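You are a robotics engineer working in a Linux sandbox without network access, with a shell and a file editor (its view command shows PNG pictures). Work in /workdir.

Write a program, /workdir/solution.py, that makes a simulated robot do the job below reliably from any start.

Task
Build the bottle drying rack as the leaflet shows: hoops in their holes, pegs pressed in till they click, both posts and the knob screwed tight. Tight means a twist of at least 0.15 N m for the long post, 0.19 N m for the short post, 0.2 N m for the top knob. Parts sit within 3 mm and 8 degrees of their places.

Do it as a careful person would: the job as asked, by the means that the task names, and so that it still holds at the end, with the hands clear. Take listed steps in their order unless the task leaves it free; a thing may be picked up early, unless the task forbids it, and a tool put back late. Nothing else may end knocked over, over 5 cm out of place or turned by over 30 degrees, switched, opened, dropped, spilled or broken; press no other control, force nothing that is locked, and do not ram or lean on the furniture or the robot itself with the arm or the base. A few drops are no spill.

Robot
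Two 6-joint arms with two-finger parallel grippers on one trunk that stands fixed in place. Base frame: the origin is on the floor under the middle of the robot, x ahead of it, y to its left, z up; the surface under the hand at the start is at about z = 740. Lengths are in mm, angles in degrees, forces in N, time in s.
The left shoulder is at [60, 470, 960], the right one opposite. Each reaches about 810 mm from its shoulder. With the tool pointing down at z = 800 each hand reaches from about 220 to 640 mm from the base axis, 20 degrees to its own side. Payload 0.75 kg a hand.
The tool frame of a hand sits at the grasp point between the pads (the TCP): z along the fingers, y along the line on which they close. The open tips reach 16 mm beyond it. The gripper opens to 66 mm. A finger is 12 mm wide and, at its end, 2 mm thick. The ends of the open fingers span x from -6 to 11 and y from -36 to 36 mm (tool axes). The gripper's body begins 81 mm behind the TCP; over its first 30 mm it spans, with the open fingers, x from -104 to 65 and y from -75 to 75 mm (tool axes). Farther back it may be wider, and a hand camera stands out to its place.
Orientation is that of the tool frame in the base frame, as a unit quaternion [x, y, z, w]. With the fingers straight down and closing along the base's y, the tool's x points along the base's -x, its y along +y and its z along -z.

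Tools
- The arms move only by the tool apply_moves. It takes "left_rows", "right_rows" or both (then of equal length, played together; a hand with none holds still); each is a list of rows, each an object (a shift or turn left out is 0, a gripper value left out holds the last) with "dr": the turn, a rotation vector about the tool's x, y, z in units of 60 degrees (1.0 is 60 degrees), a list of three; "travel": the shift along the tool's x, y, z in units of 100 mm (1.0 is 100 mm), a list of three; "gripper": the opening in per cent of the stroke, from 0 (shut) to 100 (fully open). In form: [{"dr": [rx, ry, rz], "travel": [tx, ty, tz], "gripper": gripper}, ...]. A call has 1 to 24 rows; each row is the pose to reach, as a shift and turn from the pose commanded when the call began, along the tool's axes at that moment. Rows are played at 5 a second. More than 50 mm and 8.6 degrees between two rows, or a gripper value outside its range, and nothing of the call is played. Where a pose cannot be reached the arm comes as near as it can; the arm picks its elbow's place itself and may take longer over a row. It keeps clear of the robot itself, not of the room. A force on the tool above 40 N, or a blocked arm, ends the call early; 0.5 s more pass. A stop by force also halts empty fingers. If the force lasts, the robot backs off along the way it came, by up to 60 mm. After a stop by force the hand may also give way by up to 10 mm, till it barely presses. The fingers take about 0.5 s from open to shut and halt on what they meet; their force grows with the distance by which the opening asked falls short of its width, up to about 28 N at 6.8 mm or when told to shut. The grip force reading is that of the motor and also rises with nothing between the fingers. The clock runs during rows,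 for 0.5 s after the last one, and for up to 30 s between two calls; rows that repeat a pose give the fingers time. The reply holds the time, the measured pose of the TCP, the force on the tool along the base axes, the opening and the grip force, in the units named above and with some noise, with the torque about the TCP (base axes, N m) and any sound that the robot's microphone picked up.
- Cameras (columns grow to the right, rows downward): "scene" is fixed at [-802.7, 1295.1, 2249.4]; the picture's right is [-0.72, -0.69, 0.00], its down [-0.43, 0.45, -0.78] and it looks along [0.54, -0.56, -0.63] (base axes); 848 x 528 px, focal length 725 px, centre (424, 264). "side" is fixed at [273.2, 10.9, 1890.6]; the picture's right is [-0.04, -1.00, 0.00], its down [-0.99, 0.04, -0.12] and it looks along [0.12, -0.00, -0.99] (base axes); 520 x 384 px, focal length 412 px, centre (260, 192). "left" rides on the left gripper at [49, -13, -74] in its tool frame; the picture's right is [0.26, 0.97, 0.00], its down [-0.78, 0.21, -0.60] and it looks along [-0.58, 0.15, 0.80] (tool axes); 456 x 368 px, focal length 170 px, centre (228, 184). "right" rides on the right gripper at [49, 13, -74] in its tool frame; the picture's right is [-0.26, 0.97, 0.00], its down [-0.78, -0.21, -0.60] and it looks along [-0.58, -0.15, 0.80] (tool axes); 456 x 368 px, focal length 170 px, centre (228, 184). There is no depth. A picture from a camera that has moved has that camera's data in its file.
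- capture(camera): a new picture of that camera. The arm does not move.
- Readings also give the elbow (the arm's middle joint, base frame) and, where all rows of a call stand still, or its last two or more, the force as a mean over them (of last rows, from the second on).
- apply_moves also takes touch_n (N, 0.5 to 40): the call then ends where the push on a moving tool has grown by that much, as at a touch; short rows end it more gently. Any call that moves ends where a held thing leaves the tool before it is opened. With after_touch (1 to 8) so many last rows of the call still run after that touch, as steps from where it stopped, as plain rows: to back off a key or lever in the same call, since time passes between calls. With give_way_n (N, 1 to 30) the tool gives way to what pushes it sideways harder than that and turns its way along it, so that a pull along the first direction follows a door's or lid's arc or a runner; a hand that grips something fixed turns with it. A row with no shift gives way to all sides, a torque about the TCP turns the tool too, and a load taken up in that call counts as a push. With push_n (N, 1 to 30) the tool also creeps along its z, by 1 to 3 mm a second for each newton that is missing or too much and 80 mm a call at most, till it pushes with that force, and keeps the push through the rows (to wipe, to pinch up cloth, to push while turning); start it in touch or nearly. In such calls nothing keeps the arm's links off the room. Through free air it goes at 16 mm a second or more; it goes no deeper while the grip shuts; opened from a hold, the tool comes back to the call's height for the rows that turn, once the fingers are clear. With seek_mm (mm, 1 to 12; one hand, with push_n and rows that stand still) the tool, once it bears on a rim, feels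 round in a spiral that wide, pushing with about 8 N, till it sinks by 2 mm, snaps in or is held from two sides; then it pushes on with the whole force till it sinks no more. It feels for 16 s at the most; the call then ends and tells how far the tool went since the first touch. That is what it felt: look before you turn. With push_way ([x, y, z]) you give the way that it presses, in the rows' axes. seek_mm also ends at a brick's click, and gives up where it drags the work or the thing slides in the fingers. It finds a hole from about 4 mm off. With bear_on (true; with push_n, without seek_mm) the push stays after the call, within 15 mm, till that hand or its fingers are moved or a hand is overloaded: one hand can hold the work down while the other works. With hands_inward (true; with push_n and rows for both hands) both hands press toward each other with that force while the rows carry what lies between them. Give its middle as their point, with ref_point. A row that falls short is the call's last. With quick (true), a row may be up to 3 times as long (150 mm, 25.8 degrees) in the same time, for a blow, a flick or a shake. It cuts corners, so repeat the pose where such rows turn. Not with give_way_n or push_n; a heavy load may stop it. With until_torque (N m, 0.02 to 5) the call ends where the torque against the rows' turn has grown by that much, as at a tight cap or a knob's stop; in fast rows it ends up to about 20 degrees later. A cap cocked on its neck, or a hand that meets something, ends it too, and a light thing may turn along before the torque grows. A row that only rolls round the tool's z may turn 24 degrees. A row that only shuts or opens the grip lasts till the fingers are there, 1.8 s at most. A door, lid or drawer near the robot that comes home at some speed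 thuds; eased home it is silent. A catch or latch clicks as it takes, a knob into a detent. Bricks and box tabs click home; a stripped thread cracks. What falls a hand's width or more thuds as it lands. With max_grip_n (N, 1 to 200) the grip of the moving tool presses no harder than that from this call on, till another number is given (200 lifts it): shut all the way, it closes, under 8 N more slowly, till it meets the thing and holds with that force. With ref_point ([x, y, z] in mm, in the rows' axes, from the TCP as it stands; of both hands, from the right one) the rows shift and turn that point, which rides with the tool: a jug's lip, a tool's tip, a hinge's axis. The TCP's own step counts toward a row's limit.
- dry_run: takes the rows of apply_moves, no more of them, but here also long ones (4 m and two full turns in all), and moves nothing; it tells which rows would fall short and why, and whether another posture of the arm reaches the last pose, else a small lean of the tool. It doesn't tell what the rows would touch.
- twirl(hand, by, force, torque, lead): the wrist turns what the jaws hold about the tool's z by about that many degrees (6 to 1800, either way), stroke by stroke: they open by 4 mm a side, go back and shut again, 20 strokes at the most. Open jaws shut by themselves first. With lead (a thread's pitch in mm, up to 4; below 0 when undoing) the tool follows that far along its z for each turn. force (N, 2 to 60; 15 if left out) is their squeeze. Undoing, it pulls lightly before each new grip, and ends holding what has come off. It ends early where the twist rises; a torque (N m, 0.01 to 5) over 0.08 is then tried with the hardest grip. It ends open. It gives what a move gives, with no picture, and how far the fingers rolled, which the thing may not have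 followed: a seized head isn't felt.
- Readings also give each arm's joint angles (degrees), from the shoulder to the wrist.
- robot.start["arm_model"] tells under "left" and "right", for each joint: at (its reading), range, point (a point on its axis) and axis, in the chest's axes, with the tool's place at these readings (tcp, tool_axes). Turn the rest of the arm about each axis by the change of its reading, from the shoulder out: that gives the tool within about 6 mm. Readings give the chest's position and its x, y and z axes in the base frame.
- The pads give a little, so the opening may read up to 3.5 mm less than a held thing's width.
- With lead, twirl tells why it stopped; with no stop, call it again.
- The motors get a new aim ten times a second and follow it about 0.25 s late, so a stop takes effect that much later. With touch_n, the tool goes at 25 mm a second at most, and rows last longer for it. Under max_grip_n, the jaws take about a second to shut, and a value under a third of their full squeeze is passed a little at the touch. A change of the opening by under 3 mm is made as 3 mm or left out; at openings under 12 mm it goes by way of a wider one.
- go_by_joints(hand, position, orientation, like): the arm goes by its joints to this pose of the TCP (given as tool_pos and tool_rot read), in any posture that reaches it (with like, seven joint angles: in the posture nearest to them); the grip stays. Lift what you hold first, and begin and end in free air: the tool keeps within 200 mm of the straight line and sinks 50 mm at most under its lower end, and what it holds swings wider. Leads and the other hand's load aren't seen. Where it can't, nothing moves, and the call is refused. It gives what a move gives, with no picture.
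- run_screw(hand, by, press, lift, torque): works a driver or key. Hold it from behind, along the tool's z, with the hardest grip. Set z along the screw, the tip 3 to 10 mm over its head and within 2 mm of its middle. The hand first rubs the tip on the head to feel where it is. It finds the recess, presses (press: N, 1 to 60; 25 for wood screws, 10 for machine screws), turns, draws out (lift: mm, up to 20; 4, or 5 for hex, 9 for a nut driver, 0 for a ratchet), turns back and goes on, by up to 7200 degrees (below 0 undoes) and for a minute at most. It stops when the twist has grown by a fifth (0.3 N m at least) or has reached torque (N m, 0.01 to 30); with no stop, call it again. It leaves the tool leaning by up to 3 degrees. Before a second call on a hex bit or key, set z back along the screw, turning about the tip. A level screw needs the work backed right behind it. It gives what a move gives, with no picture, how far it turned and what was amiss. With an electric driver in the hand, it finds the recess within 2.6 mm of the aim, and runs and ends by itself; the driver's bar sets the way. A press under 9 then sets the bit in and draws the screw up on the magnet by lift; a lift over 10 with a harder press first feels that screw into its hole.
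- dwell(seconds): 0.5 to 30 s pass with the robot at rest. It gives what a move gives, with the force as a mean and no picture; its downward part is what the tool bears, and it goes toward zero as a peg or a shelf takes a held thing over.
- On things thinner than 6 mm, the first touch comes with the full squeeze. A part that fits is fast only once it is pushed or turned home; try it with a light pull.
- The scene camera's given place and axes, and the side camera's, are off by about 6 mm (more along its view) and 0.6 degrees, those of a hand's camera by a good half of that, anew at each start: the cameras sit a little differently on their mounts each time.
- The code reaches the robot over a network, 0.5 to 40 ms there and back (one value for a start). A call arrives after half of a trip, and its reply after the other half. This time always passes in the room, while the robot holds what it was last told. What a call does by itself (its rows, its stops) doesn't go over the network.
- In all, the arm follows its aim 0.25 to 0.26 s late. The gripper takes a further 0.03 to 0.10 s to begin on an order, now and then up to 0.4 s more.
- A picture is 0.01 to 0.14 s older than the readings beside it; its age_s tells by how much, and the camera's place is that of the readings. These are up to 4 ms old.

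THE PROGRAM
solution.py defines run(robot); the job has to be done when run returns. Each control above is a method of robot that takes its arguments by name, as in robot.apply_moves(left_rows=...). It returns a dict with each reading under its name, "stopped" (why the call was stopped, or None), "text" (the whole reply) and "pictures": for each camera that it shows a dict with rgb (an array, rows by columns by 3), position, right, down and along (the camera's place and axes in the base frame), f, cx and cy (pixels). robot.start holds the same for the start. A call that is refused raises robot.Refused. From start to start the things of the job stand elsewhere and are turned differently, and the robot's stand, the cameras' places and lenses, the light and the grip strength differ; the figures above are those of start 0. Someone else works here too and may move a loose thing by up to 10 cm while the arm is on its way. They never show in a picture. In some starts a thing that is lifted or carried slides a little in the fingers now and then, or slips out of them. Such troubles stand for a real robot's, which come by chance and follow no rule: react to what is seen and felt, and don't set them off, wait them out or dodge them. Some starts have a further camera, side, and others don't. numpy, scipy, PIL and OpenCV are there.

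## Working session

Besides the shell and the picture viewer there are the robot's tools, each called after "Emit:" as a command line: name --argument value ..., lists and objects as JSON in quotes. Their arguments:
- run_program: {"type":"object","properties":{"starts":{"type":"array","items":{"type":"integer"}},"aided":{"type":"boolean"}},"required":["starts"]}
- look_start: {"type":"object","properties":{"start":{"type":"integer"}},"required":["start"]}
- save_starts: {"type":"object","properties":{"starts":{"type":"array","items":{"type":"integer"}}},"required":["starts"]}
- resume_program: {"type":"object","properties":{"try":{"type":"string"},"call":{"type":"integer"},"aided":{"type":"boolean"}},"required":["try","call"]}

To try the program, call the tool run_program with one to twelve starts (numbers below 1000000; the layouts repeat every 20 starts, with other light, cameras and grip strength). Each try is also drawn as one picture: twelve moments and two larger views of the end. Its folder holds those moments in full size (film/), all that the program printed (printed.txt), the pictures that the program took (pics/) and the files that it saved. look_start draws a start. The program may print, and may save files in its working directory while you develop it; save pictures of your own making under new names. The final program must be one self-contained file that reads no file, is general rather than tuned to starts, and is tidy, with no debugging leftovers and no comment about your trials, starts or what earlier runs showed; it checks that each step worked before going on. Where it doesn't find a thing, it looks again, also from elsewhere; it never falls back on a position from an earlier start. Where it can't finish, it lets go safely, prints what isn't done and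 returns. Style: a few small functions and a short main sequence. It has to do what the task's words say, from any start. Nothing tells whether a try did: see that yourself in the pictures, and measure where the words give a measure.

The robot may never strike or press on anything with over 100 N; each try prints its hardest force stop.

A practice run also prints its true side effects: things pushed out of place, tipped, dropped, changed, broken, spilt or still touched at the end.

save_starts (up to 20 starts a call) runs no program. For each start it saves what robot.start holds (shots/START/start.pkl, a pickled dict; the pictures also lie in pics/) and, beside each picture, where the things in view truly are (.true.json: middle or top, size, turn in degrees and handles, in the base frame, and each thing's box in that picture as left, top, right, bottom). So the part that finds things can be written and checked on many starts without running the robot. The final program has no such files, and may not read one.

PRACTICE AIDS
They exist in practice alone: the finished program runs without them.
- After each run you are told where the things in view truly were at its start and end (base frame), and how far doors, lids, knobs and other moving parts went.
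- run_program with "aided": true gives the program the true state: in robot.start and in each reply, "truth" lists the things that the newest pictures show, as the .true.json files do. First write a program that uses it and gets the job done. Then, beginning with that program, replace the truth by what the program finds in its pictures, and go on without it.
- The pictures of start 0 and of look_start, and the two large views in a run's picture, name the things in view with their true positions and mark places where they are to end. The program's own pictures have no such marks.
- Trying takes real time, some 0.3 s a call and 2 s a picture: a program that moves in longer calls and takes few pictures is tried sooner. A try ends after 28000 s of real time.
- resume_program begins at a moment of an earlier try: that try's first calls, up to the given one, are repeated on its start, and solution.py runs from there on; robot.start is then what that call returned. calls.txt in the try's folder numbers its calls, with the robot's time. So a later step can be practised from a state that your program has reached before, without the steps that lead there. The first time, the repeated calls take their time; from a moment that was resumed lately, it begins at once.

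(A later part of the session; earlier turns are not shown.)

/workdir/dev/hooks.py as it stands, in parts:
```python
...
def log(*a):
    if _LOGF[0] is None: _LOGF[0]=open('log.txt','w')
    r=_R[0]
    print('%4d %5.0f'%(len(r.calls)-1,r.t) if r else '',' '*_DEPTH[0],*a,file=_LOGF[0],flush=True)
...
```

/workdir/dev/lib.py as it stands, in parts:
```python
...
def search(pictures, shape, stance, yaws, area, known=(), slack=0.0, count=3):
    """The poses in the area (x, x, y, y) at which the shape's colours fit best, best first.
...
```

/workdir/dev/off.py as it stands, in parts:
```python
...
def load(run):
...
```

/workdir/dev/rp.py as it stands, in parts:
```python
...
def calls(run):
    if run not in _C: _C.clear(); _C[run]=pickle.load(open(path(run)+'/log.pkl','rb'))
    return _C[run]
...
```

Emit:
run_program --starts '[210,211,212,213,214,215,216,217,218,219]' --aided true

```text
start 210: the program ran to its end; ended at 1037 s after 622 calls; force stops 0; side effects: none; picture: runs/025_start210/film.png
truly, at the start (base frame, mm): rack base middle [434.0, -30.0, 755.0], turned -93.0 degrees; lid hoop middle [344.0, 426.0, 783.0], turned -106.0 degrees; lid hoop middle [324.0, 359.0, 783.0], turned -106.0 degrees; lid hoop middle [304.0, 292.0, 783.0], turned -106.0 degrees; yellow crown middle [342.0, -305.0, 761.0], turned -177.0 degrees; blue crown middle [384.0, -432.0, 761.0], turned 4.0 degrees; long green peg middle [502.0, 380.0, 817.0], turned -106.0 degrees; long green peg middle [482.0, 312.0, 817.0], turned -106.0 degrees; long green peg middle [463.0, 245.0, 817.0], turned -106.0 degrees; short orange peg middle [435.0, 399.0, 789.0], turned -106.0 degrees; short orange peg middle [415.0, 332.0, 789.0], turned -106.0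 degrees; short orange peg middle [395.0, 265.0, 789.0], turned -106.0 degrees; long post middle [475.0, -295.0, 804.0], turned -90.0 degrees; short post middle [639.0, -252.0, 753.0], turned -125.0 degrees; top knob middle [425.0, -562.0, 756.0], turned 138.0 degrees; peg insert middle [391.0, 339.0, 749.0], turned -106.0 degrees
truly, at the end (base frame, mm): rack base middle [358.0, 8.0, 755.0], turned -114.0 degrees; lid hoop middle [275.0, -65.0, 795.0], turned -114.0 degrees; lid hoop middle [292.0, -28.0, 795.0], turned -114.0 degrees; lid hoop middle [259.0, -101.0, 795.0], turned 66.0 degrees; yellow crown middle [353.0, -104.0, 868.0], turned -114.0 degrees; blue crown middle [353.0, -103.0, 937.0], turned 66.0 degrees; long green peg middle [436.0, 61.0, 829.0], turned -131.0 degrees; long green peg middle [462.0, 121.0, 829.0], turned -137.0 degrees; long green peg middle [410.0, 2.0, 829.0], turned -130.0 degrees; short orange peg middle [349.0, 100.0, 802.0], turned -154.0 degrees; short orange peg middle [375.0, 159.0, 801.0], turned -131.0 degrees; short orange peg middle [323.0, 40.0, 802.0], turned -146.0 degrees; long post middle [353.0, -104.0, 817.0], turned 1.0 degrees; short post middle [353.0, -104.0, 906.0], turned 15.0 degrees; top knob middle [353.0, -104.0, 951.0], turned -2.0 degrees; tree insert middle [390.0, -370.0, 744.0], turned -90.0 degrees

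start 211: the program ran to its end; ended at 1319 s after 784 calls; force stops 0; side effects: none; picture: runs/025_start211/film.png
truly, at the start (base frame, mm): rack base middle [407.0, 87.0, 755.0], turned -88.0 degrees; lid hoop middle [295.0, 482.0, 783.0], turned -91.0 degrees; lid hoop middle [294.0, 412.0, 783.0], turned -91.0 degrees; lid hoop middle [293.0, 342.0, 783.0], turned -91.0 degrees; yellow crown middle [344.0, -204.0, 761.0], turned 69.0 degrees; blue crown middle [382.0, -326.0, 761.0], turned 161.0 degrees; long green peg middle [460.0, 480.0, 817.0], turned -91.0 degrees; long green peg middle [459.0, 410.0, 817.0], turned -91.0 degrees; long green peg middle [458.0, 340.0, 817.0], turned -91.0 degrees; short orange peg middle [390.0, 481.0, 789.0], turned -91.0 degrees; short orange peg middle [389.0, 411.0, 789.0], turned -91.0 degrees; short orange peg middle [388.0, 341.0, 789.0], turned -91.0 degrees; long post middle [475.0, -195.0, 804.0], turned -90.0 degrees; short post middle [563.0, -27.0, 753.0], turned -108.0 degrees; top knob middle [393.0, -461.0, 756.0], turned 123.0 degrees; peg insert middle [364.0, 411.0, 749.0], turned -91.0 degrees
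truly, at the end (base frame, mm): rack base middle [329.0, 56.0, 755.0], turned -101.0 degrees; lid hoop middle [272.0, 6.0, 795.0], turned -101.0 degrees; lid hoop middle [264.0, -33.0, 795.0], turned -101.0 degrees; lid hoop middle [257.0, -72.0, 795.0], turned -101.0 degrees; yellow crown middle [348.0, -54.0, 868.0], turned 77.0 degrees; blue crown middle [348.0, -54.0, 937.0], turned -99.0 degrees; long green peg middle [406.0, 189.0, 829.0], turned -76.0 degrees; long green peg middle [394.0, 125.0, 829.0], turned -158.0 degrees; long green peg middle [381.0, 61.0, 829.0], turned -128.0 degrees; short orange peg middle [313.0, 207.0, 802.0], turned -131.0 degrees; short orange peg middle [300.0, 143.0, 802.0], turned -164.0 degrees; short orange peg middle [288.0, 79.0, 802.0], turned -130.0 degrees; long post middle [348.0, -55.0, 817.0], turned -97.0 degrees; short post middle [348.0, -55.0, 906.0], turned 45.0 degrees; top knob middle [348.0, -55.0, 951.0], turned -36.0 degrees; peg insert middle [361.0, 412.0, 749.0], turned -90.0 degrees
set_hoop: the short post lies the other way round
screw_on: the right arm stopped in row 5 (right hand): the held thing left the tool; the commanded pose is now the measured one
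screw_on: the short post lies the other way round

start 212: the program ran to its end; ended at 1109 s after 688 calls; force stops 0; side effects: none; picture: runs/025_start212/film.png
truly, at the start (base frame, mm): rack base middle [450.0, -40.0, 755.0], turned -86.0 degrees; lid hoop middle [315.0, 402.0, 783.0], turned -95.0 degrees; lid hoop middle [309.0, 332.0, 783.0], turned -95.0 degrees; lid hoop middle [302.0, 262.0, 783.0], turned -95.0 degrees; yellow crown middle [335.0, -325.0, 761.0], turned -90.0 degrees; blue crown middle [355.0, -435.0, 761.0], turned -90.0 degrees; long green peg middle [479.0, 387.0, 817.0], turned -95.0 degrees; long green peg middle [473.0, 317.0, 817.0], turned -95.0 degrees; long green peg middle [466.0, 247.0, 817.0], turned -95.0 degrees; short orange peg middle [410.0, 393.0, 789.0], turned -95.0 degrees; short orange peg middle [403.0, 323.0, 789.0], turned -95.0 degrees; short orange peg middle [397.0, 254.0, 789.0], turned -95.0 degrees; long post middle [475.0, -295.0, 804.0], turned -90.0 degrees; short post middle [292.0, -27.0, 753.0], turned -145.0 degrees; top knob middle [351.0, -525.0, 756.0], turned 53.0 degrees; peg insert middle [378.0, 326.0, 749.0], turned -95.0 degrees
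truly, at the end (base frame, mm): rack base middle [329.0, 5.0, 755.0], turned -114.0 degrees; lid hoop middle [262.0, -31.0, 795.0], turned -114.0 degrees; lid hoop middle [246.0, -67.0, 795.0], turned -114.0 degrees; lid hoop middle [229.0, -104.0, 795.0], turned -114.0 degrees; yellow crown middle [322.0, -108.0, 868.0], turned -27.0 degrees; blue crown middle [323.0, -107.0, 937.0], turned -26.0 degrees; long green peg middle [434.0, 116.0, 829.0], turned -114.0 degrees; long green peg middle [408.0, 57.0, 829.0], turned -106.0 degrees; long green peg middle [381.0, -2.0, 829.0], turned -124.0 degrees; short orange peg middle [348.0, 155.0, 802.0], turned -136.0 degrees; short orange peg middle [321.0, 96.0, 802.0], turned -113.0 degrees; short orange peg middle [294.0, 37.0, 802.0], turned -113.0 degrees; long post middle [323.0, -108.0, 817.0], turned 11.0 degrees; short post middle [323.0, -108.0, 906.0], turned 32.0 degrees; top knob middle [323.0, -108.0, 951.0], turned -141.0 degrees; tree insert middle [391.0, -370.0, 744.0], turned -90.0 degrees
screw_on: the short post is not where it was seen

start 213: the program ran to its end; ended at 1034 s after 634 calls; force stops 0; side effects: none; picture: runs/025_start213/film.png
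truly, at the start (base frame, mm): rack base middle [390.0, -33.0, 755.0], turned -78.0 degrees; lid hoop middle [323.0, 378.0, 783.0], turned -89.0 degrees; lid hoop middle [324.0, 308.0, 783.0], turned -89.0 degrees; lid hoop middle [326.0, 238.0, 783.0], turned -89.0 degrees; yellow crown middle [390.0, -313.0, 761.0], turned 28.0 degrees; blue crown middle [355.0, -435.0, 761.0], turned -90.0 degrees; long green peg middle [488.0, 382.0, 817.0], turned -89.0 degrees; long green peg middle [489.0, 312.0, 817.0], turned -89.0 degrees; long green peg middle [491.0, 242.0, 817.0], turned -89.0 degrees; short orange peg middle [418.0, 380.0, 789.0], turned -89.0 degrees; short orange peg middle [419.0, 310.0, 789.0], turned -89.0 degrees; short orange peg middle [421.0, 240.0, 789.0], turned -89.0 degrees; long post middle [475.0, -295.0, 804.0], turned -90.0 degrees; short post middle [353.0, -567.0, 753.0], turned -6.0 degrees; top knob middle [475.0, -445.0, 761.0], turned -90.0 degrees; peg insert middle [394.0, 310.0, 749.0], turned -89.0 degrees
truly, at the end (base frame, mm): rack base middle [373.0, -19.0, 755.0], turned -128.0 degrees; lid hoop middle [299.0, -38.0, 795.0], turned -128.0 degrees; lid hoop middle [274.0, -69.0, 795.0], turned -128.0 degrees; lid hoop middle [249.0, -100.0, 795.0], turned -128.0 degrees; yellow crown middle [339.0, -126.0, 868.0], turned 50.0 degrees; blue crown middle [339.0, -126.0, 937.0], turned -39.0 degrees; long green peg middle [502.0, 63.0, 829.0], turned -111.0 degrees; long green peg middle [462.0, 12.0, 829.0], turned -127.0 degrees; long green peg middle [421.0, -39.0, 829.0], turned -99.0 degrees; short orange peg middle [428.0, 122.0, 801.0], turned -112.0 degrees; short orange peg middle [387.0, 71.0, 802.0],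 turned -106.0 degrees; short orange peg middle [347.0, 20.0, 802.0], turned -101.0 degrees; long post middle [339.0, -126.0, 817.0], turned 17.0 degrees; short post middle [339.0, -126.0, 906.0], turned 49.0 degrees; top knob middle [339.0, -126.0, 951.0], turned 105.0 degrees; tree insert middle [390.0, -370.0, 744.0], turned -90.0 degrees
press_peg: the left hand is held up

start 214: the program ran to its end; ended at 1091 s after 629 calls; force stops 0; side effects: none; picture: runs/025_start214/film.png
truly, at the start (base frame, mm): rack base middle [506.0, 23.0, 755.0], turned -94.0 degrees; lid hoop middle [404.0, 458.0, 783.0], turned -91.0 degrees; lid hoop middle [402.0, 388.0, 783.0], turned -91.0 degrees; lid hoop middle [400.0, 318.0, 783.0], turned -91.0 degrees; yellow crown middle [464.0, -257.0, 761.0], turned 176.0 degrees; blue crown middle [491.0, -377.0, 761.0], turned -164.0 degrees; long green peg middle [569.0, 454.0, 817.0], turned -91.0 degrees; long green peg middle [567.0, 384.0, 817.0], turned -91.0 degrees; long green peg middle [565.0, 314.0, 817.0], turned -91.0 degrees; short orange peg middle [499.0, 456.0, 789.0], turned -91.0 degrees; short orange peg middle [497.0, 386.0, 789.0], turned -91.0 degrees; short orange peg middle [495.0, 316.0, 789.0], turned -91.0 degrees; long post middle [575.0, -245.0, 804.0], turned -90.0 degrees; short post middle [709.0, -183.0, 753.0], turned 27.0 degrees; top knob middle [534.0, -494.0, 756.0], turned -102.0 degrees; peg insert middle [472.0, 387.0, 749.0], turned -91.0 degrees
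truly, at the end (base frame, mm): rack base middle [390.0, -16.0, 755.0], turned -91.0 degrees; lid hoop middle [342.0, -75.0, 795.0], turned -91.0 degrees; lid hoop middle [341.0, -115.0, 795.0], turned -92.0 degrees; lid hoop middle [340.0, -155.0, 795.0], turned -91.0 degrees; yellow crown middle [427.0, -121.0, 868.0], turned -92.0 degrees; blue crown middle [428.0, -123.0, 937.0], turned -94.0 degrees; long green peg middle [444.0, 128.0, 829.0], turned -146.0 degrees; long green peg middle [442.0, 63.0, 829.0], turned -123.0 degrees; long green peg middle [440.0, -2.0, 829.0], turned -124.0 degrees; short orange peg middle [349.0, 130.0, 801.0], turned -142.0 degrees; short orange peg middle [347.0, 65.0, 801.0], turned -128.0 degrees; short orange peg middle [345.0, 0.0, 802.0], turned -139.0 degrees; long post middle [428.0, -122.0, 817.0], turned 1.0 degrees; short post middle [428.0, -122.0, 906.0], turned 66.0 degrees; top knob middle [428.0, -122.0, 951.0], turned 89.0 degrees; peg insert middle [465.0, 388.0, 749.0], turned -91.0 degrees

start 215: the program ran to its end; ended at 989 s after 602 calls; force stops 0; side effects: none; picture: runs/025_start215/film.png
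truly, at the start (base frame, mm): rack base middle [419.0, 21.0, 755.0], turned -71.0 degrees; lid hoop middle [351.0, 426.0, 783.0], turned -88.0 degrees; lid hoop middle [353.0, 356.0, 783.0], turned -88.0 degrees; lid hoop middle [355.0, 286.0, 783.0], turned -88.0 degrees; yellow crown middle [385.0, -275.0, 761.0], turned -90.0 degrees; blue crown middle [452.0, -375.0, 761.0], turned -153.0 degrees; long green peg middle [516.0, 431.0, 817.0], turned -88.0 degrees; long green peg middle [518.0, 361.0, 817.0], turned -88.0 degrees; long green peg middle [520.0, 291.0, 817.0], turned -88.0 degrees; short orange peg middle [446.0, 429.0, 789.0], turned -88.0 degrees; short orange peg middle [448.0, 359.0, 789.0], turned -88.0 degrees; short orange peg middle [450.0, 289.0, 789.0], turned -88.0 degrees; long post middle [525.0, -245.0, 804.0], turned -90.0 degrees; short post middle [480.0, -250.0, 758.0], turned -138.0 degrees; top knob middle [361.0, -407.0, 761.0], turned -102.0 degrees; peg insert middle [423.0, 358.0, 749.0], turned -88.0 degrees
truly, at the end (base frame, mm): rack base middle [387.0, 19.0, 755.0], turned -118.0 degrees; lid hoop middle [318.0, -13.0, 795.0], turned -118.0 degrees; lid hoop middle [299.0, -48.0, 795.0], turned -118.0 degrees; lid hoop middle [280.0, -83.0, 795.0], turned -118.0 degrees; yellow crown middle [373.0, -92.0, 868.0], turned -29.0 degrees; blue crown middle [374.0, -93.0, 937.0], turned -119.0 degrees; long green peg middle [499.0, 123.0, 829.0], turned -148.0 degrees; long green peg middle [468.0, 66.0, 829.0], turned -117.0 degrees; long green peg middle [438.0, 8.0, 829.0], turned -136.0 degrees; short orange peg middle [415.0, 168.0, 802.0], turned -165.0 degrees; short orange peg middle [384.0, 110.0, 802.0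], turned -132.0 degrees; short orange peg middle [354.0, 53.0, 801.0], turned -123.0 degrees; long post middle [373.0, -93.0, 817.0], turned -39.0 degrees; short post middle [373.0, -93.0, 906.0], turned 115.0 degrees; top knob middle [373.0, -93.0, 951.0], turned 62.0 degrees; peg insert middle [420.0, 358.0, 749.0], turned -88.0 degrees

start 216: the program ran to its end; ended at 1241 s after 777 calls; force stops 0; side effects: none; picture: runs/025_start216/film.png
truly, at the start (base frame, mm): rack base middle [506.0, -48.0, 755.0], turned -94.0 degrees; lid hoop middle [421.0, 401.0, 783.0], turned -104.0 degrees; lid hoop middle [404.0, 333.0, 783.0], turned -104.0 degrees; lid hoop middle [387.0, 265.0, 783.0], turned -104.0 degrees; yellow crown middle [483.0, -331.0, 761.0], turned 171.0 degrees; blue crown middle [455.0, -435.0, 761.0], turned -90.0 degrees; long green peg middle [581.0, 361.0, 817.0], turned -104.0 degrees; long green peg middle [564.0, 293.0, 817.0], turned -104.0 degrees; long green peg middle [548.0, 225.0, 817.0], turned -104.0 degrees; short orange peg middle [513.0, 378.0, 789.0], turned -104.0 degrees; short orange peg middle [497.0, 310.0, 789.0], turned -104.0 degrees; short orange peg middle [480.0, 242.0, 789.0], turned -104.0 degrees; long post middle [575.0, -295.0, 804.0], turned -90.0 degrees; short post middle [575.0, -370.0, 784.0], turned -90.0 degrees; top knob middle [659.0, -109.0, 756.0], turned -148.0 degrees; peg insert middle [472.0, 316.0, 749.0], turned -104.0 degrees
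truly, at the end (base frame, mm): rack base middle [454.0, -23.0, 755.0], turned -110.0 degrees; lid hoop middle [390.0, -64.0, 795.0], turned -109.0 degrees; lid hoop middle [376.0, -101.0, 795.0], turned 70.0 degrees; lid hoop middle [363.0, -139.0, 795.0], turned -109.0 degrees; yellow crown middle [457.0, -135.0, 868.0], turned -111.0 degrees; blue crown middle [457.0, -135.0, 937.0], turned -21.0 degrees; long green peg middle [550.0, 97.0, 829.0], turned -131.0 degrees; long green peg middle [528.0, 36.0, 829.0], turned -138.0 degrees; long green peg middle [506.0, -26.0, 829.0], turned -129.0 degrees; short orange peg middle [460.0, 129.0, 802.0], turned -116.0 degrees; short orange peg middle [439.0, 68.0, 801.0], turned -120.0 degrees; short orange peg middle [417.0, 6.0, 802.0], turned -115.0 degrees; long post middle [457.0, -135.0, 817.0], turned 15.0 degrees; short post middle [457.0, -135.0, 906.0], turned -6.0 degrees; top knob middle [457.0, -135.0, 951.0], turned 96.0 degrees; tree insert middle [490.0, -370.0, 744.0], turned -90.0 degrees
set_hoop: the hoop does not go in
set_hoop: the hoop does not go in

start 217: the program ran to its end; ended at 548 s after 295 calls; force stops 0; side effects: none; picture: runs/025_start217/film.png
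truly, at the start (base frame, mm): rack base middle [450.0, -71.0, 755.0], turned -81.0 degrees; lid hoop middle [302.0, 338.0, 783.0], turned -89.0 degrees; lid hoop middle [303.0, 268.0, 783.0], turned -89.0 degrees; lid hoop middle [304.0, 198.0, 783.0], turned -89.0 degrees; yellow crown middle [385.0, -381.0, 761.0], turned -13.0 degrees; blue crown middle [347.0, -484.0, 761.0], turned -91.0 degrees; long green peg middle [467.0, 341.0, 817.0], turned -89.0 degrees; long green peg middle [468.0, 271.0, 817.0], turned -89.0 degrees; long green peg middle [469.0, 201.0, 817.0], turned -89.0 degrees; short orange peg middle [397.0, 340.0, 789.0], turned -89.0 degrees; short orange peg middle [398.0, 270.0, 789.0], turned -89.0 degrees; short orange peg middle [399.0, 200.0, 789.0], turned -89.0 degrees; long post middle [470.0, -347.0, 804.0], turned -91.0 degrees; short post middle [346.0, -342.0, 758.0], turned -176.0 degrees; top knob middle [466.0, -497.0, 761.0], turned -91.0 degrees; peg insert middle [373.0, 269.0, 749.0], turned -89.0 degrees
truly, at the end (base frame, mm): rack base middle [384.0, -51.0, 755.0], turned -136.0 degrees; lid hoop middle [464.0, 281.0, 750.0], turned 95.0 degrees; lid hoop middle [280.0, -88.0, 795.0], turned 45.0 degrees; lid hoop middle [251.0, -115.0, 795.0], turned -136.0 degrees; yellow crown middle [385.0, -381.0, 761.0], turned -13.0 degrees; blue crown middle [347.0, -484.0, 761.0], turned -91.0 degrees; long green peg middle [467.0, 341.0, 817.0], turned -89.0 degrees; long green peg middle [468.0, 271.0, 817.0], turned -89.0 degrees; long green peg middle [469.0, 201.0, 817.0], turned -95.0 degrees; short orange peg middle [397.0, 340.0, 789.0], turned -89.0 degrees; short orange peg middle [398.0, 270.0, 789.0],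 turned -89.0 degrees; short orange peg middle [399.0, 200.0, 789.0], turned -89.0 degrees; long post middle [470.0, -347.0, 804.0], turned -91.0 degrees; short post middle [346.0, -342.0, 758.0], turned -176.0 degrees; top knob middle [466.0, -497.0, 761.0], turned -91.0 degrees; tree insert middle [383.0, -420.0, 744.0], turned -91.0 degrees
set_hoop: the left arm stopped in row 9 (left hand): the held thing left the tool; the commanded pose is now the measured one
set_hoop: no hoop is to be had
set_hoop: no hoop is to be had
set_hoop: no hoop is to be had
set_hoop: no hoop is to be had
set_hoop: no hoop is to be had
Not done: set_hoop failed 6 times. Not in place: [hoop, orange peg, orange peg, orange peg, green peg, green peg, green peg, yellow crown, blue crown, top knob, long post, short post]

start 218: the program ran to its end; ended at 935 s after 572 calls; force stops 0; side effects: none; picture: runs/025_start218/film.png
truly, at the start (base frame, mm): rack base middle [436.0, 30.0, 755.0], turned -87.0 degrees; lid hoop middle [323.0, 428.0, 783.0], turned -88.0 degrees; lid hoop middle [326.0, 358.0, 783.0], turned -88.0 degrees; lid hoop middle [328.0, 288.0, 783.0], turned -88.0 degrees; yellow crown middle [392.0, -279.0, 761.0], turned -89.0 degrees; blue crown middle [352.0, -369.0, 761.0], turned -91.0 degrees; long green peg middle [488.0, 434.0, 817.0], turned -88.0 degrees; long green peg middle [491.0, 364.0, 817.0], turned -88.0 degrees; long green peg middle [493.0, 294.0, 817.0], turned -88.0 degrees; short orange peg middle [418.0, 431.0, 789.0], turned -88.0 degrees; short orange peg middle [421.0, 361.0, 789.0], turned -88.0 degrees; short orange peg middle [423.0, 291.0, 789.0], turned -88.0 degrees; long post middle [473.0, -230.0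, 804.0], turned -91.0 degrees; short post middle [406.0, -465.0, 753.0], turned -163.0 degrees; top knob middle [340.0, -486.0, 756.0], turned -23.0 degrees; peg insert middle [396.0, 360.0, 749.0], turned -88.0 degrees
truly, at the end (base frame, mm): rack base middle [356.0, 19.0, 755.0], turned -110.0 degrees; lid hoop middle [292.0, -21.0, 795.0], turned -110.0 degrees; lid hoop middle [279.0, -59.0, 795.0], turned -110.0 degrees; lid hoop middle [265.0, -96.0, 795.0], turned -110.0 degrees; yellow crown middle [359.0, -93.0, 868.0], turned -20.0 degrees; blue crown middle [359.0, -93.0, 937.0], turned -19.0 degrees; long green peg middle [452.0, 139.0, 829.0], turned -121.0 degrees; long green peg middle [430.0, 78.0, 829.0], turned -111.0 degrees; long green peg middle [409.0, 16.0, 829.0], turned -136.0 degrees; short orange peg middle [363.0, 171.0, 801.0], turned -125.0 degrees; short orange peg middle [341.0, 110.0, 801.0], turned -125.0 degrees; short orange peg middle [319.0, 49.0, 801.0], turned -124.0 degrees; long post middle [359.0, -93.0, 817.0], turned 3.0 degrees; short post middle [359.0, -93.0, 906.0], turned 58.0 degrees; top knob middle [359.0, -93.0, 951.0], turned -176.0 degrees; peg insert middle [392.0, 362.0, 749.0], turned -88.0 degrees

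start 219: the program ran to its end; ended at 1035 s after 646 calls; force stops 0; side effects: none; picture: runs/025_start219/film.png
truly, at the start (base frame, mm): rack base middle [467.0, -32.0, 755.0], turned -71.0 degrees; lid hoop middle [344.0, 385.0, 783.0], turned -86.0 degrees; lid hoop middle [349.0, 315.0, 783.0], turned -86.0 degrees; lid hoop middle [355.0, 246.0, 783.0], turned -86.0 degrees; yellow crown middle [410.0, -304.0, 761.0], turned -120.0 degrees; blue crown middle [434.0, -426.0, 761.0], turned 77.0 degrees; long green peg middle [509.0, 397.0, 817.0], turned -86.0 degrees; long green peg middle [514.0, 327.0, 817.0], turned -86.0 degrees; long green peg middle [519.0, 258.0, 817.0], turned -86.0 degrees; short orange peg middle [439.0, 392.0, 789.0], turned -86.0 degrees; short orange peg middle [444.0, 322.0, 789.0], turned -86.0 degrees; short orange peg middle [449.0, 252.0, 789.0], turned -86.0 degrees; long post middle [525.0, -295.0, 804.0], turned -90.0 degrees; short post middle [525.0, -370.0, 784.0], turned -90.0 degrees; top knob middle [459.0, -548.0, 756.0], turned 124.0 degrees; peg insert middle [419.0, 320.0, 749.0], turned -86.0 degrees
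truly, at the end (base frame, mm): rack base middle [423.0, -5.0, 755.0], turned -126.0 degrees; lid hoop middle [350.0, -27.0, 795.0], turned -126.0 degrees; lid hoop middle [327.0, -59.0, 795.0], turned -125.0 degrees; lid hoop middle [303.0, -91.0, 795.0], turned -126.0 degrees; yellow crown middle [394.0, -114.0, 868.0], turned -127.0 degrees; blue crown middle [395.0, -114.0, 937.0], turned 144.0 degrees; long green peg middle [548.0, 84.0, 829.0], turned -123.0 degrees; long green peg middle [511.0, 31.0, 829.0], turned -109.0 degrees; long green peg middle [473.0, -22.0, 829.0], turned -138.0 degrees; short orange peg middle [471.0, 139.0, 802.0], turned -111.0 degrees; short orange peg middle [433.0, 86.0, 802.0], turned -126.0 degrees; short orange peg middle [395.0, 34.0, 801.0], turned -113.0 degrees; long post middle [395.0, -114.0, 817.0], turned 5.0 degrees; short post middle [395.0, -114.0, 906.0], turned -4.0 degrees; top knob middle [395.0, -114.0, 951.0], turned -15.0 degrees; tree insert middle [442.0, -370.0, 744.0], turned -90.0 degrees
screw_on: the top knob is not where it was seen
```

```bash
cd /workdir
awk '$1>=150' runs/025_start217/log.txt | cut -c1-170 | head -70
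```

```text
 150   272   pick -> F [-0.4  0.5 -2.8] T 0.00 open 11.0 
 150   272   pecks hoop
 151   275      !! [] stopped in row 9 (left hand): the held thing left the tool; the commanded pose is now the measured one
 151   275     TROUBLE in move the left arm stopped in row 9 (left hand): the held thing left the tool; the commanded pose is now the measured one
 151   275  recover 1
 183   329    hunt -> ('hoop', '0.79', array([471., 313., 749., -40.,  89.]), [([464.0, 281.0, 750.0], 95.0, 88), ([280.0, -88.0, 795.0], 45.0, 0), ([251.0, -115.0, 795.0
 183   329   locate_parts -> [('hoop', array([471., 313., 749., -40.,  89.])), ('short post', array([ 346., -385.,  758.,  169.,   90.]))] base [ 386.9  -55.2  740.  -136
 183   329  recover -> ok cpu8
 183   329   best_pulls -> ((1, 0.25, 0.25), array([ 386.9,  -55.2,  740. , -136.6,    0.1]), array([ 0. , 30.1,  0. ]), 0) 
 183   329   plan -> none 
 183   329   plan -> none 
 183   329    plan -> none 
 183   329    plan -> none 
 183   329   bring_near -> ('hoop', False) 
 183   329  TROUBLE in set_hoop no hoop is to be had
 183   329  recover 2
 211   385   locate_parts -> [('hoop', array([469., 313., 751.,  -7.,  90.])), ('short post', array([ 347., -385.,  758., -118.,   89.]))] base [ 387.1  -55.4  740.1 -136
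 211   385  recover -> ok cpu6
 211   385   best_pulls -> ((1, 0.25, 0.25), array([ 387.1,  -55.4,  740.1, -136.6,    0.1]), array([ 0. , 30.4,  0. ]), 0) 
 211   385   plan -> none 
 211   385   plan -> none 
 211   385    plan -> none 
 211   385    plan -> none 
 211   385   bring_near -> ('hoop', False) 
 211   385  TROUBLE in set_hoop no hoop is to be had
 211   385  recover 3
 239   439   locate_parts -> [('hoop', array([470., 314., 749., -83.,  88.])), ('short post', array([ 347., -385.,  758., -160.,   90.]))] base [ 386.9  -54.9  739.8 -136
 239   439  recover -> ok cpu6
 239   439   best_pulls -> ((1, 0.25, 0.25), array([ 386.9,  -54.9,  739.8, -136.5,    0.1]), array([ 0. , 29.8,  0. ]), 0) 
 239   439   plan -> none 
 239   439   plan -> none 
 239   439    plan -> none 
 239   439    plan -> none 
 239   439   bring_near -> ('hoop', False) 
 239   439  TROUBLE in set_hoop no hoop is to be had
 239   439  recover 4
 267   493   locate_parts -> [('hoop', array([470., 313., 749., -13.,  90.])), ('short post', array([ 347., -385.,  758.,  175.,   90.]))] base [ 387.   -55.   739.6 -136
 267   493  recover -> ok cpu7
 267   493   best_pulls -> ((1, 0.25, 0.25), array([ 387. ,  -55. ,  739.6, -136.5,    0.1]), array([ 0., 30.,  0.]), 0) 
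 267   493   plan -> none 
 267   493   plan -> none 
 267   493    plan -> none 
 267   493    plan -> none 
 267   493   bring_near -> ('hoop', False) 
 267   493  TROUBLE in set_hoop no hoop is to be had
 267   493  recover 5
 295   548   locate_parts -> [('hoop', array([469., 313., 752.,  43.,  91.])), ('short post', array([ 347., -385.,  758., -155.,   90.]))] base [ 387.1  -55.4  740.  -136
 295   548  recover -> ok cpu7
 295   548   best_pulls -> ((1, 0.25, 0.25), array([ 387.1,  -55.4,  740. , -136.6,    0.1]), array([ 0. , 30.4,  0. ]), 0) 
 295   548   plan -> none 
 295   548   plan -> none 
 295   548    plan -> none 
 295   548    plan -> none 
 295   548   bring_near -> ('hoop', False) 
 295   548  TROUBLE in set_hoop no hoop is to be had
 295   548  END
```

View /workdir/runs/025_start217/film.png

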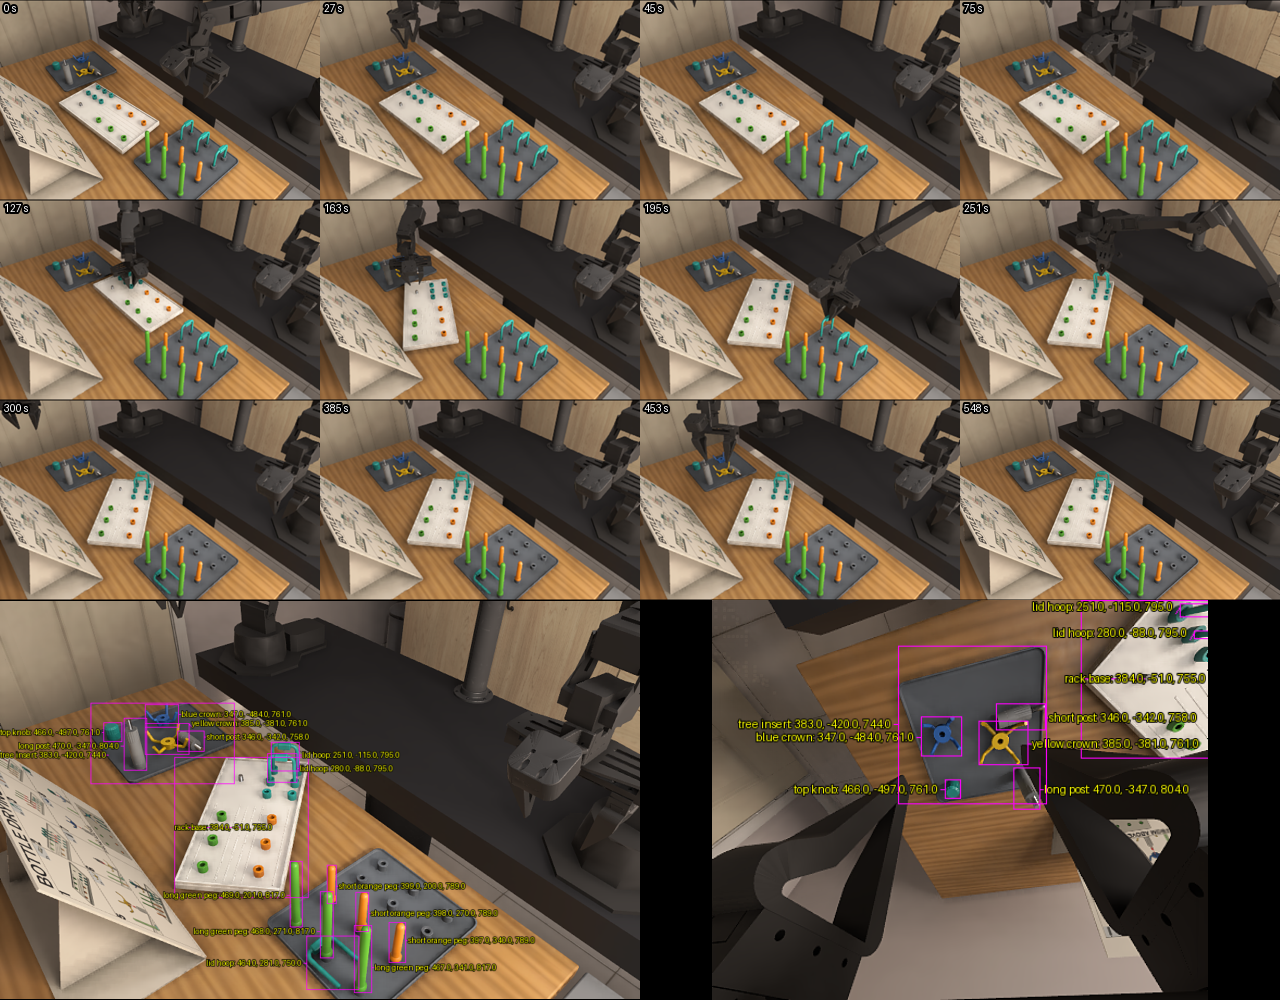

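```bash
cd /workdir; grep -n "TROUBLE" runs/025_start21[1-369]/log.txt | cut -c1-150; awk '$1>=95 && $1<=330' runs/025_start216/log.txt | grep -v "glance rack base 0.[89]" | cut -c1-140 | head -120
```

```text
runs/025_start211/log.txt:7:  55   117    TROUBLE in pick the short post lies the other way round
runs/025_start211/log.txt:309: 474   804       TROUBLE in move the right arm stopped in row 5 (right hand): the held thing left the tool; the commande
runs/025_start211/log.txt:317: 510   872     TROUBLE in pick the short post lies the other way round
runs/025_start212/log.txt:285: 401   646     TROUBLE in pick the short post is not where it was seen
runs/025_start213/log.txt:158: 256   427  TROUBLE in press_peg the left hand is held up
runs/025_start216/log.txt:76: 167   273  TROUBLE in set_hoop the hoop does not go in
runs/025_start216/log.txt:122: 242   377  TROUBLE in set_hoop the hoop does not go in
runs/025_start219/log.txt:357: 517   816    TROUBLE in pick the top knob is not where it was seen
  96   181    glance hoop 0.77/244 d[-0.8  0.2 -0.3  0.3]
  98   184    grip ('tips', array([808.3, 808.5]))
 100   188   pick -> F [-0.1 -0.4 -2.5] T 0.00 open 11.0 
 100   188   pecks hoop
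 102   192   check_grip -> ('hoop 0.88/153 d[-0.9  0.5  1.8  0.9]', 'slid', array([-0.2, -1. ,  1.8]), '1') 
 109   201   push foot [ 0.3 -0.2 15.4]
 110   202   push -> foot [ 0.3 -1.8 14.5]F [0.3 0.9 8.3] T 0.01 open 11.0 
 111   204   press -> 4 foot [ 0.8 -1.7 14.2]F [0.2 0.  7.7] T -0.01 open 11.0 
 112   205   press -> 6 foot [ 0.5 -1.3 14.1]F [-1.2  2.4  7.5] T -0.06 open 11.0 
 115   208   check_grip -> ('hoop 0.86/143 d[-0.6 -0.1  1.4  0.7]', 'slid', array([ 0.3, -0.5,  1.4]), '1') 
 119   213   push foot [ 0.3 -0.7 15.6]
 120   215   push -> foot [ 0.9 -2.  15.2]F [-1.2  0.6  6.3] T 0.04 open 11.0 
 121   216   press -> 4 foot [ 0.4 -1.2 15. ]F [-0.9 -0.6  8.6] T -0.05 open 11.0 
 122   217   press -> 6 foot [ 0.3 -1.4 15. ]F [-2.2  4.   8.8] T -0.07 open 11.0 
 125   220   check_grip -> ('hoop 0.87/134 d[ 0.3 -0.6 -1.5  0.7]', 'slid', array([ 0.4,  0.5, -1.5]), '1') 
 131   228   push foot [ 1.3 -0.1 14.4]
 132   230   push -> foot [ 2.6 -1.3 14.6]F [0.1 2.  6.1] T 0.06 open 11.0 
 133   231   press -> 4 foot [ 1.8 -1.  13.9]F [ 0.9 -3.4  9.2] T -0.01 open 11.0 
 134   232   press -> 6 foot [ 1.6 -0.4 13.8]F [ 1.5 -2.4  9.4] T -0.01 open 11.0 
 137   235   check_grip -> ('hoop 0.84/139 d[-0.5 -0.4 -0.1  0.4]', 'slid', array([ 0.5, -0.4, -0.1]), '0') 
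 141   240   push foot [-1.7 -0.1 14. ]
 142   242   push -> foot [-1.7 -0.4 13.9]F [-4.3  4.8  4.9] T 0.08 open 11.0 
 143   243   press -> 4 foot [-1.8 -0.8 14. ]F [-2.5  3.6  8.1] T 0.03 open 11.0 
 144   244   press -> 6 foot [-1.8 -1.1 13.8]F [-1.8  1.4  9.3] T 0.05 open 11.0 
 147   248   check_grip -> ('hoop 0.80/134 d[-1.   0.6  0.2  1.2]', 'slid', array([-0.3, -1.1,  0.2]), '1') 
 154   256   push foot [-0.9  1.6 14.3]
 155   258   push -> foot [ 0.5 -2.  14.4]F [-0.7 -0.7  6.2] T 0.02 open 11.0 
 156   259   press -> 4 foot [-0.1  0.1 14.1]F [-1.6  2.4  8.2] T 0.04 open 11.0 
 157   260   press -> 6 foot [-0.2  0.6 14. ]F [ 0.8 -4.4  4.2] T -0.03 open 11.0 
 160   264   check_grip -> ('hoop 0.78/133 d[-0.4  0.3  0.   0.6]', 'slid', array([-0.1, -0.5,  0. ]), '1') 
 163   267   push foot [ 0.7 -1.  15.7]
 164   269   push -> foot [ 1.1 -4.9 14.4]F [ 0.2 -0.5  4.6] T -0.02 open 11.0 
 165   270   press -> 4 foot [ 1.1 -4.4 14.2]F [-1.2  3.7  5.8] T 0.01 open 11.0 
 166   271   press -> 6 foot [ 0.7 -3.4 14.2]F [ 1.3 -6.7  4.8] T 0.01 open 11.0 
 167   273  TROUBLE in set_hoop the hoop does not go in
 167   273  recover 1
 173   288  recover -> ok 
 173   288   pecks hoop
 175   293   check_grip -> ('hoop 0.87/132 d[ 1.6 -0.   0.   1.6]', 'slid', array([-0.5,  1.5,  0. ]), '2') 
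 182   302   push foot [ 3.   0.8 16.4]
 183   303   push -> foot [ 1.8  0.  14.9]F [-1.7  3.7  5.2] T 0.06 open 11.0 
 184   304   press -> 4 foot [ 1.1  0.7 14.9]F [ 1.1 -4.9  1.7] T 0.07 open 11.0 
 185   306   press -> 6 foot [ 0.9  1.1 14.7]F [-0.9  2.7  7.8] T 0.08 open 11.0 
 188   309   check_grip -> ('hoop 0.85/130 d[ 0.3  0.  -0.4  0.8]', 'slid', array([-0.1,  0.3, -0.4]), '1') 
 192   314   push foot [ 0.9  0.6 14.9]
 193   316   push -> foot [ 1.4 -1.8 14.1]F [ 0.9 -1.2  6.6] T 0.13 open 11.0 
 194   317   press -> 4 foot [ 0.2  0.  13.8]F [-2.3 -0.6  9.4] T -0.05 open 11.0 
 195   318   press -> 6 foot [-0.3  0.4 13.8]F [-2.6  3.4  6.9] T -0.02 open 11.0 
 198   321   check_grip -> ('hoop 0.89/134 d[ 1.8 -1.1  0.1  2.2]', 'slid', array([0.5, 2.1, 0.1]), '2') 
 205   330   push foot [ 2.   1.2 15.5]
 206   332   push -> foot [ 3.9 -2.6 14.8]F [-0.4  0.7  6.2] T 0.08 open 11.0 
 207   333   press -> 4 foot [ 3.8 -2.2 14.9]F [-1.   0.9  7.1] T 0.01 open 11.0 
 208   334   press -> 6 foot [ 3.5 -1.1 15.1]F [ 3.  -7.   2.8] T -0.08 open 11.0 
 211   338   check_grip -> ('hoop 0.86/128 d[-0.   0.2  0.2  0.4]', 'slid', array([-0.2, -0.1,  0.2]), '0') 
 218   347   push foot [ 0.7  0.8 15.8]
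 219   348   push -> foot [ 1.  -0.1 15.1]F [-3.   8.   7.8] T 0.02 open 11.0 
 220   349   press -> 4 foot [ 0.5  0.2 15. ]F [-0.3  3.7  6.9] T -0.02 open 11.0 
 221   350   press -> 6 foot [ 0.6 -0.1 14.9]F [-0.6  1.3 11. ] T 0.03 open 11.0 
 224   354   check_grip -> ('hoop 0.89/131 d[ 0.4 -0.3  0.1  0.5]', 'slid', array([0.1, 0.5, 0.1]), '0') 
 228   359   push foot [ 0.8  1.5 15.8]
 229   361   push -> foot [ 1.4 -0.2 15.4]F [-0.9  0.6  5.2] T 0.03 open 11.0 
 230   362   press -> 4 foot [ 0.7  0.9 15.6]F [ 2.3 -5.2  3. ] T -0.01 open 11.0 
 231   363   press -> 6 foot [ 0.4  1.2 15.5]F [-2.1  6.1  8.3] T -0.02 open 11.0 
 234   366   check_grip -> ('hoop 0.88/133 d[ 0.1 -0.1  0.   0.2]', 'slid', array([0. , 0.1, 0. ]), '0') 
 238   372   push foot [-1.  -1.7 15.1]
 239   373   push -> foot [-0.4 -3.2 15.3]F [-4.2  4.5  7.4] T 0.08 open 11.0 
 240   374   press -> 4 foot [-0.3 -3.4 15.4]F [-0.4 -3.6  3.2] T 0.00 open 11.0 
 241   375   press -> 6 foot [-2.1 -0.1  9.7]F [ 0.  -3.   0.9] T 0.08 open 11.0 
 242   377  TROUBLE in set_hoop the hoop does not go in
 242   377  recover 2
 248   393  recover -> ok 
 248   393   pecks hoop
 250   396   check_grip -> ('hoop 0.86/131 d[-0.6  0.5  0.1  0.6]', 'slid', array([-0.3, -0.8,  0.1]), '1') 
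 255   402   push foot [ 0.9 -0.2 15.5]
 256   403   push -> foot [ 1.6 -1.3 15.4]F [-1.2  5.3  6.1] T 0.03 open 11.0 
 257   404   press -> 4 foot [ 1.3 -0.1 15.7]F [-0.8  3.9  5.5] T -0.03 open 11.0 
 258   405   press -> 6 foot [ 1.1  0.1 15.6]F [ 2.3 -5.1  5.5] T -0.02 open 11.0 
 261   409   check_grip -> ('hoop 0.88/145 d[ 0.1 -0.7  0.1  0.6]', 'slid', array([0.6, 0.4, 0.1]), '1') 
 267   417   push foot [-0.8  0.2 15.4]
 268   418   push -> foot [-1.1 -0.5 14.7]F [-2.1  1.2  8.8] T 0.12 open 11.0 
 269   419   press -> 4 foot [-3.3  0.9  8. ]F [-2.1  3.4  1.2] T 0.07 open 11.0 
 269   419   push foot [-3.3  0.9  8. ]
 270   421   push -> foot [-2.8 -0.2  2.7]F [-3.2  2.4  8.1] T 0.06 open 11.0 
 274   426   misfit -> ('hoop', np.float64(140.00000000000003), (array([ 0.2, -0.3,  0.4,  0.6, -0.2, -0.3]), 'mid 0.0'), '0.74/109', [0, 0,
 274   426  set_hoop -> ok 
 274   426   best_pulls -> ((1, 0.25, 0.25), array([ 435.6,    8.7,  740.1, -109.3,    0.3]), array([33.2,  0. ,  3.8]), 0) 
 274   426   pick ('left', 'hoop', array([399.6, 334.1, 745.6,  74.7,   0. ]), 'tilt 24', array([ 0.,  0., 75.]))
 277   433    glance hoop 0.89/57 d[ 0.1 -2.   0.9  1.4]
 279   435    glance hoop 0.97/127 d[ 0.  -0.4  0.5  0.3]
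 280   437    grip ('tips', array([808.3, 808.5]))
 282   440   pick -> F [-0.4  0.1 -1.7] T -0.02 open 11.0 
 282   440   pecks hoop
 285   449   check_grip -> ('hoop 0.74/39 d[-1.8  0.9 -0.1  2. ]', 'slid', array([-0.3, -2. , -0.1]), '2') 
 290   455   push foot [-0.3  0.7 13.9]
 291   456   push -> foot [-0.  -0.   6.9]F [ 0.3 -0.8  0.7] T 0.00 open 11.0 
 292   458   press -> 4 foot [-0.6  0.   1.9]F [-0.6 -2.6  6.4] T -0.05 open 11.0 
 292   458   push foot [-0.6  0.   1.9]
 293   459   push -> foot [ 1.3 -1.1  1.4]F [-1.8  1.1  7.5] T 0.00 open 11.0 
 297   464   misfit -> ('hoop', np.float64(100.0), (array([ 0.6, -0.1,  0.4, -0.4, -0.3,  0.4]), 'mid 0.4'), '0.86/57', [0, 0, 0]) 
 297   464  set_hoop -> ok 
 297   464   best_pulls -> ((1, 0.25, 0.25), array([ 435.8,    8.6,  740. , -109.3,    0.4]), array([33.1,  0. ,  3.9]), 0) 
 297   464   pick ('left', 'hoop', array([ 417. ,  401.8,  745.8, -103.7,    0. ]), 'tilt 8', array([ 0.,  0., 75.]))
 300   473    glance hoop 0.92/73 d[-2.9 -1.3  0.6  0.3]
 302   475    glance hoop 0.88/161 d[-0.5 -0.3  0.6  0.3]
 303   477    grip ('tips', array([805.1, 805.3]))
 305   480   pick -> F [ 0.3  0.2 -2.3] T 0.01 open 11.0 
 305   480   pecks hoop
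 308   486   check_grip -> ('hoop 0.97/68 d[ 2.1  0.4 -0.7  1.3]', 'slid', array([-1.1,  1.8, -0.7]), '1') 
 311   490   push foot [ 0.3  0.4 13.4]
 312   491   push -> foot [-1.3  0.3  7. ]F [-2.8  4.8 -0.1] T 0.04 open 11.0 
 313   492   press -> 4 foot [-1.2  0.8  2.1]F [ 4.6 -7.1  1.5] T -0.03 open 11.0 
 313   492   push foot [-1.2  0.8  2.1]
 314   493   push -> foot [-0.5 -0.3  1.7]F [ 0.9 -0.6 11.1] T 0.00 open 11.0 
 318   498   misfit -> ('hoop', np.float64(60.0), (array([0.2, 0. , 1.1, 0.8, 0. , 0.1]), 'mid 0.2'), '0.86/71', [0, 0, 0]) 
 318   498  set_hoop -> ok 
 324   514   misfit -> ('hoop', np.float64(100.0), (array([ 0.1, -0. , -0.5, -0.2,  0.5,  0.1]), 'mid 0.5'), '0.78/76', [0, 0, 0]) 
 324   514   misfit -> ('hoop', np.float64(140.00000000000003), (array([ 0.1, -0.1, -0.2,  0.2,  0.5,  0.1]), 'mid 0.4'), '0.77/64', [0, 0, 
 324   514   misfit -> ('hoop', np.float64(60.0), (array([-0.2, -0.4, -0.3, -0. ,  0.8, -0.5]), 'mid 0.4'), '0.84/80', [0, 0, 0]) 
 324   514  straighten_hoops -> ok 
 324   514   best_pulls -> ((0, 1, 0.7), array([ 436.4,    9.5,  739.6, -109.3,    0.3]), array([32.5,  0. ,  6. ]), 0) 
```

```bash
cd /workdir/dev; cat > pk.py <<'E'
import re,glob,pickle,numpy as np,sys
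from scipy.spatial.transform import Rotation as R
res={}
for d in sorted(glob.glob('../runs/02[1235]_start*')):
    try: calls=pickle.load(open(d+'/log.pkl','rb'))
    except Exception as e: continue
    kind=None;n=0;arm='left';done=True
    for l in open(d+'/log.txt'):
        m=re.search(r"pick \('(\w+)'",l)
        if m: arm=m[1]; n=0
        m=re.search(r'pecks (.*)',l)
        if m: kind=m[1].split()[-1]; done=False
        if done: continue
        if re.search(r'push foot',l): n+=1
        m=re.search(r'press -> \S+ foot \[(.*?)\]',l)
        if m:
            f=np.array(m[1].split(),float)
            if kind in('hoop','peg') and f[2]<8.05 or kind=='crown' and f[2]<20:
                M=R.from_quat(calls[int(l.split()[0])][2][arm+'_tool_rot']).as_matrix()
                y=M[:2,1]/np.linalg.norm(M[:2,1]); x=np.array([-y[1],y[0]])*np.sign(np.dot([-y[1],y[0]],M[:2,0]))
                res.setdefault(kind,[]).append((f[:2]@x,f[:2]@y,n,np.degrees(np.arccos(-M[2,2])),d[8:])); done=True
for k,v in res.items():
    a=np.array([r[:4] for r in v]); print(k,len(a),'mean',a[:,:2].mean(0).round(2),'sd',a[:,:2].std(0).round(2),'tries',np.bincount(a[:,2].astype(int)))
    print([(round(r[0],1),round(r[1],1),r[2],round(r[3]),r[4][-3:]) for r in [[float(x) if i<2 else x for i,x in enumerate(r)] for r in v] if r[2]>2])
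E
python3 pk.py
```

```text
Traceback (most recent call last):
  File "/workdir/dev/pk.py", line 19, in <module>
    M=R.from_quat(calls[int(l.split()[0])][2][arm+'_tool_rot']).as_matrix()
                  ~~~~~~~~~~~~~~~~~~~~~~~~~~~^^^^^^^^^^^^^^^^^
KeyError: 'hoop_tool_rot'
```

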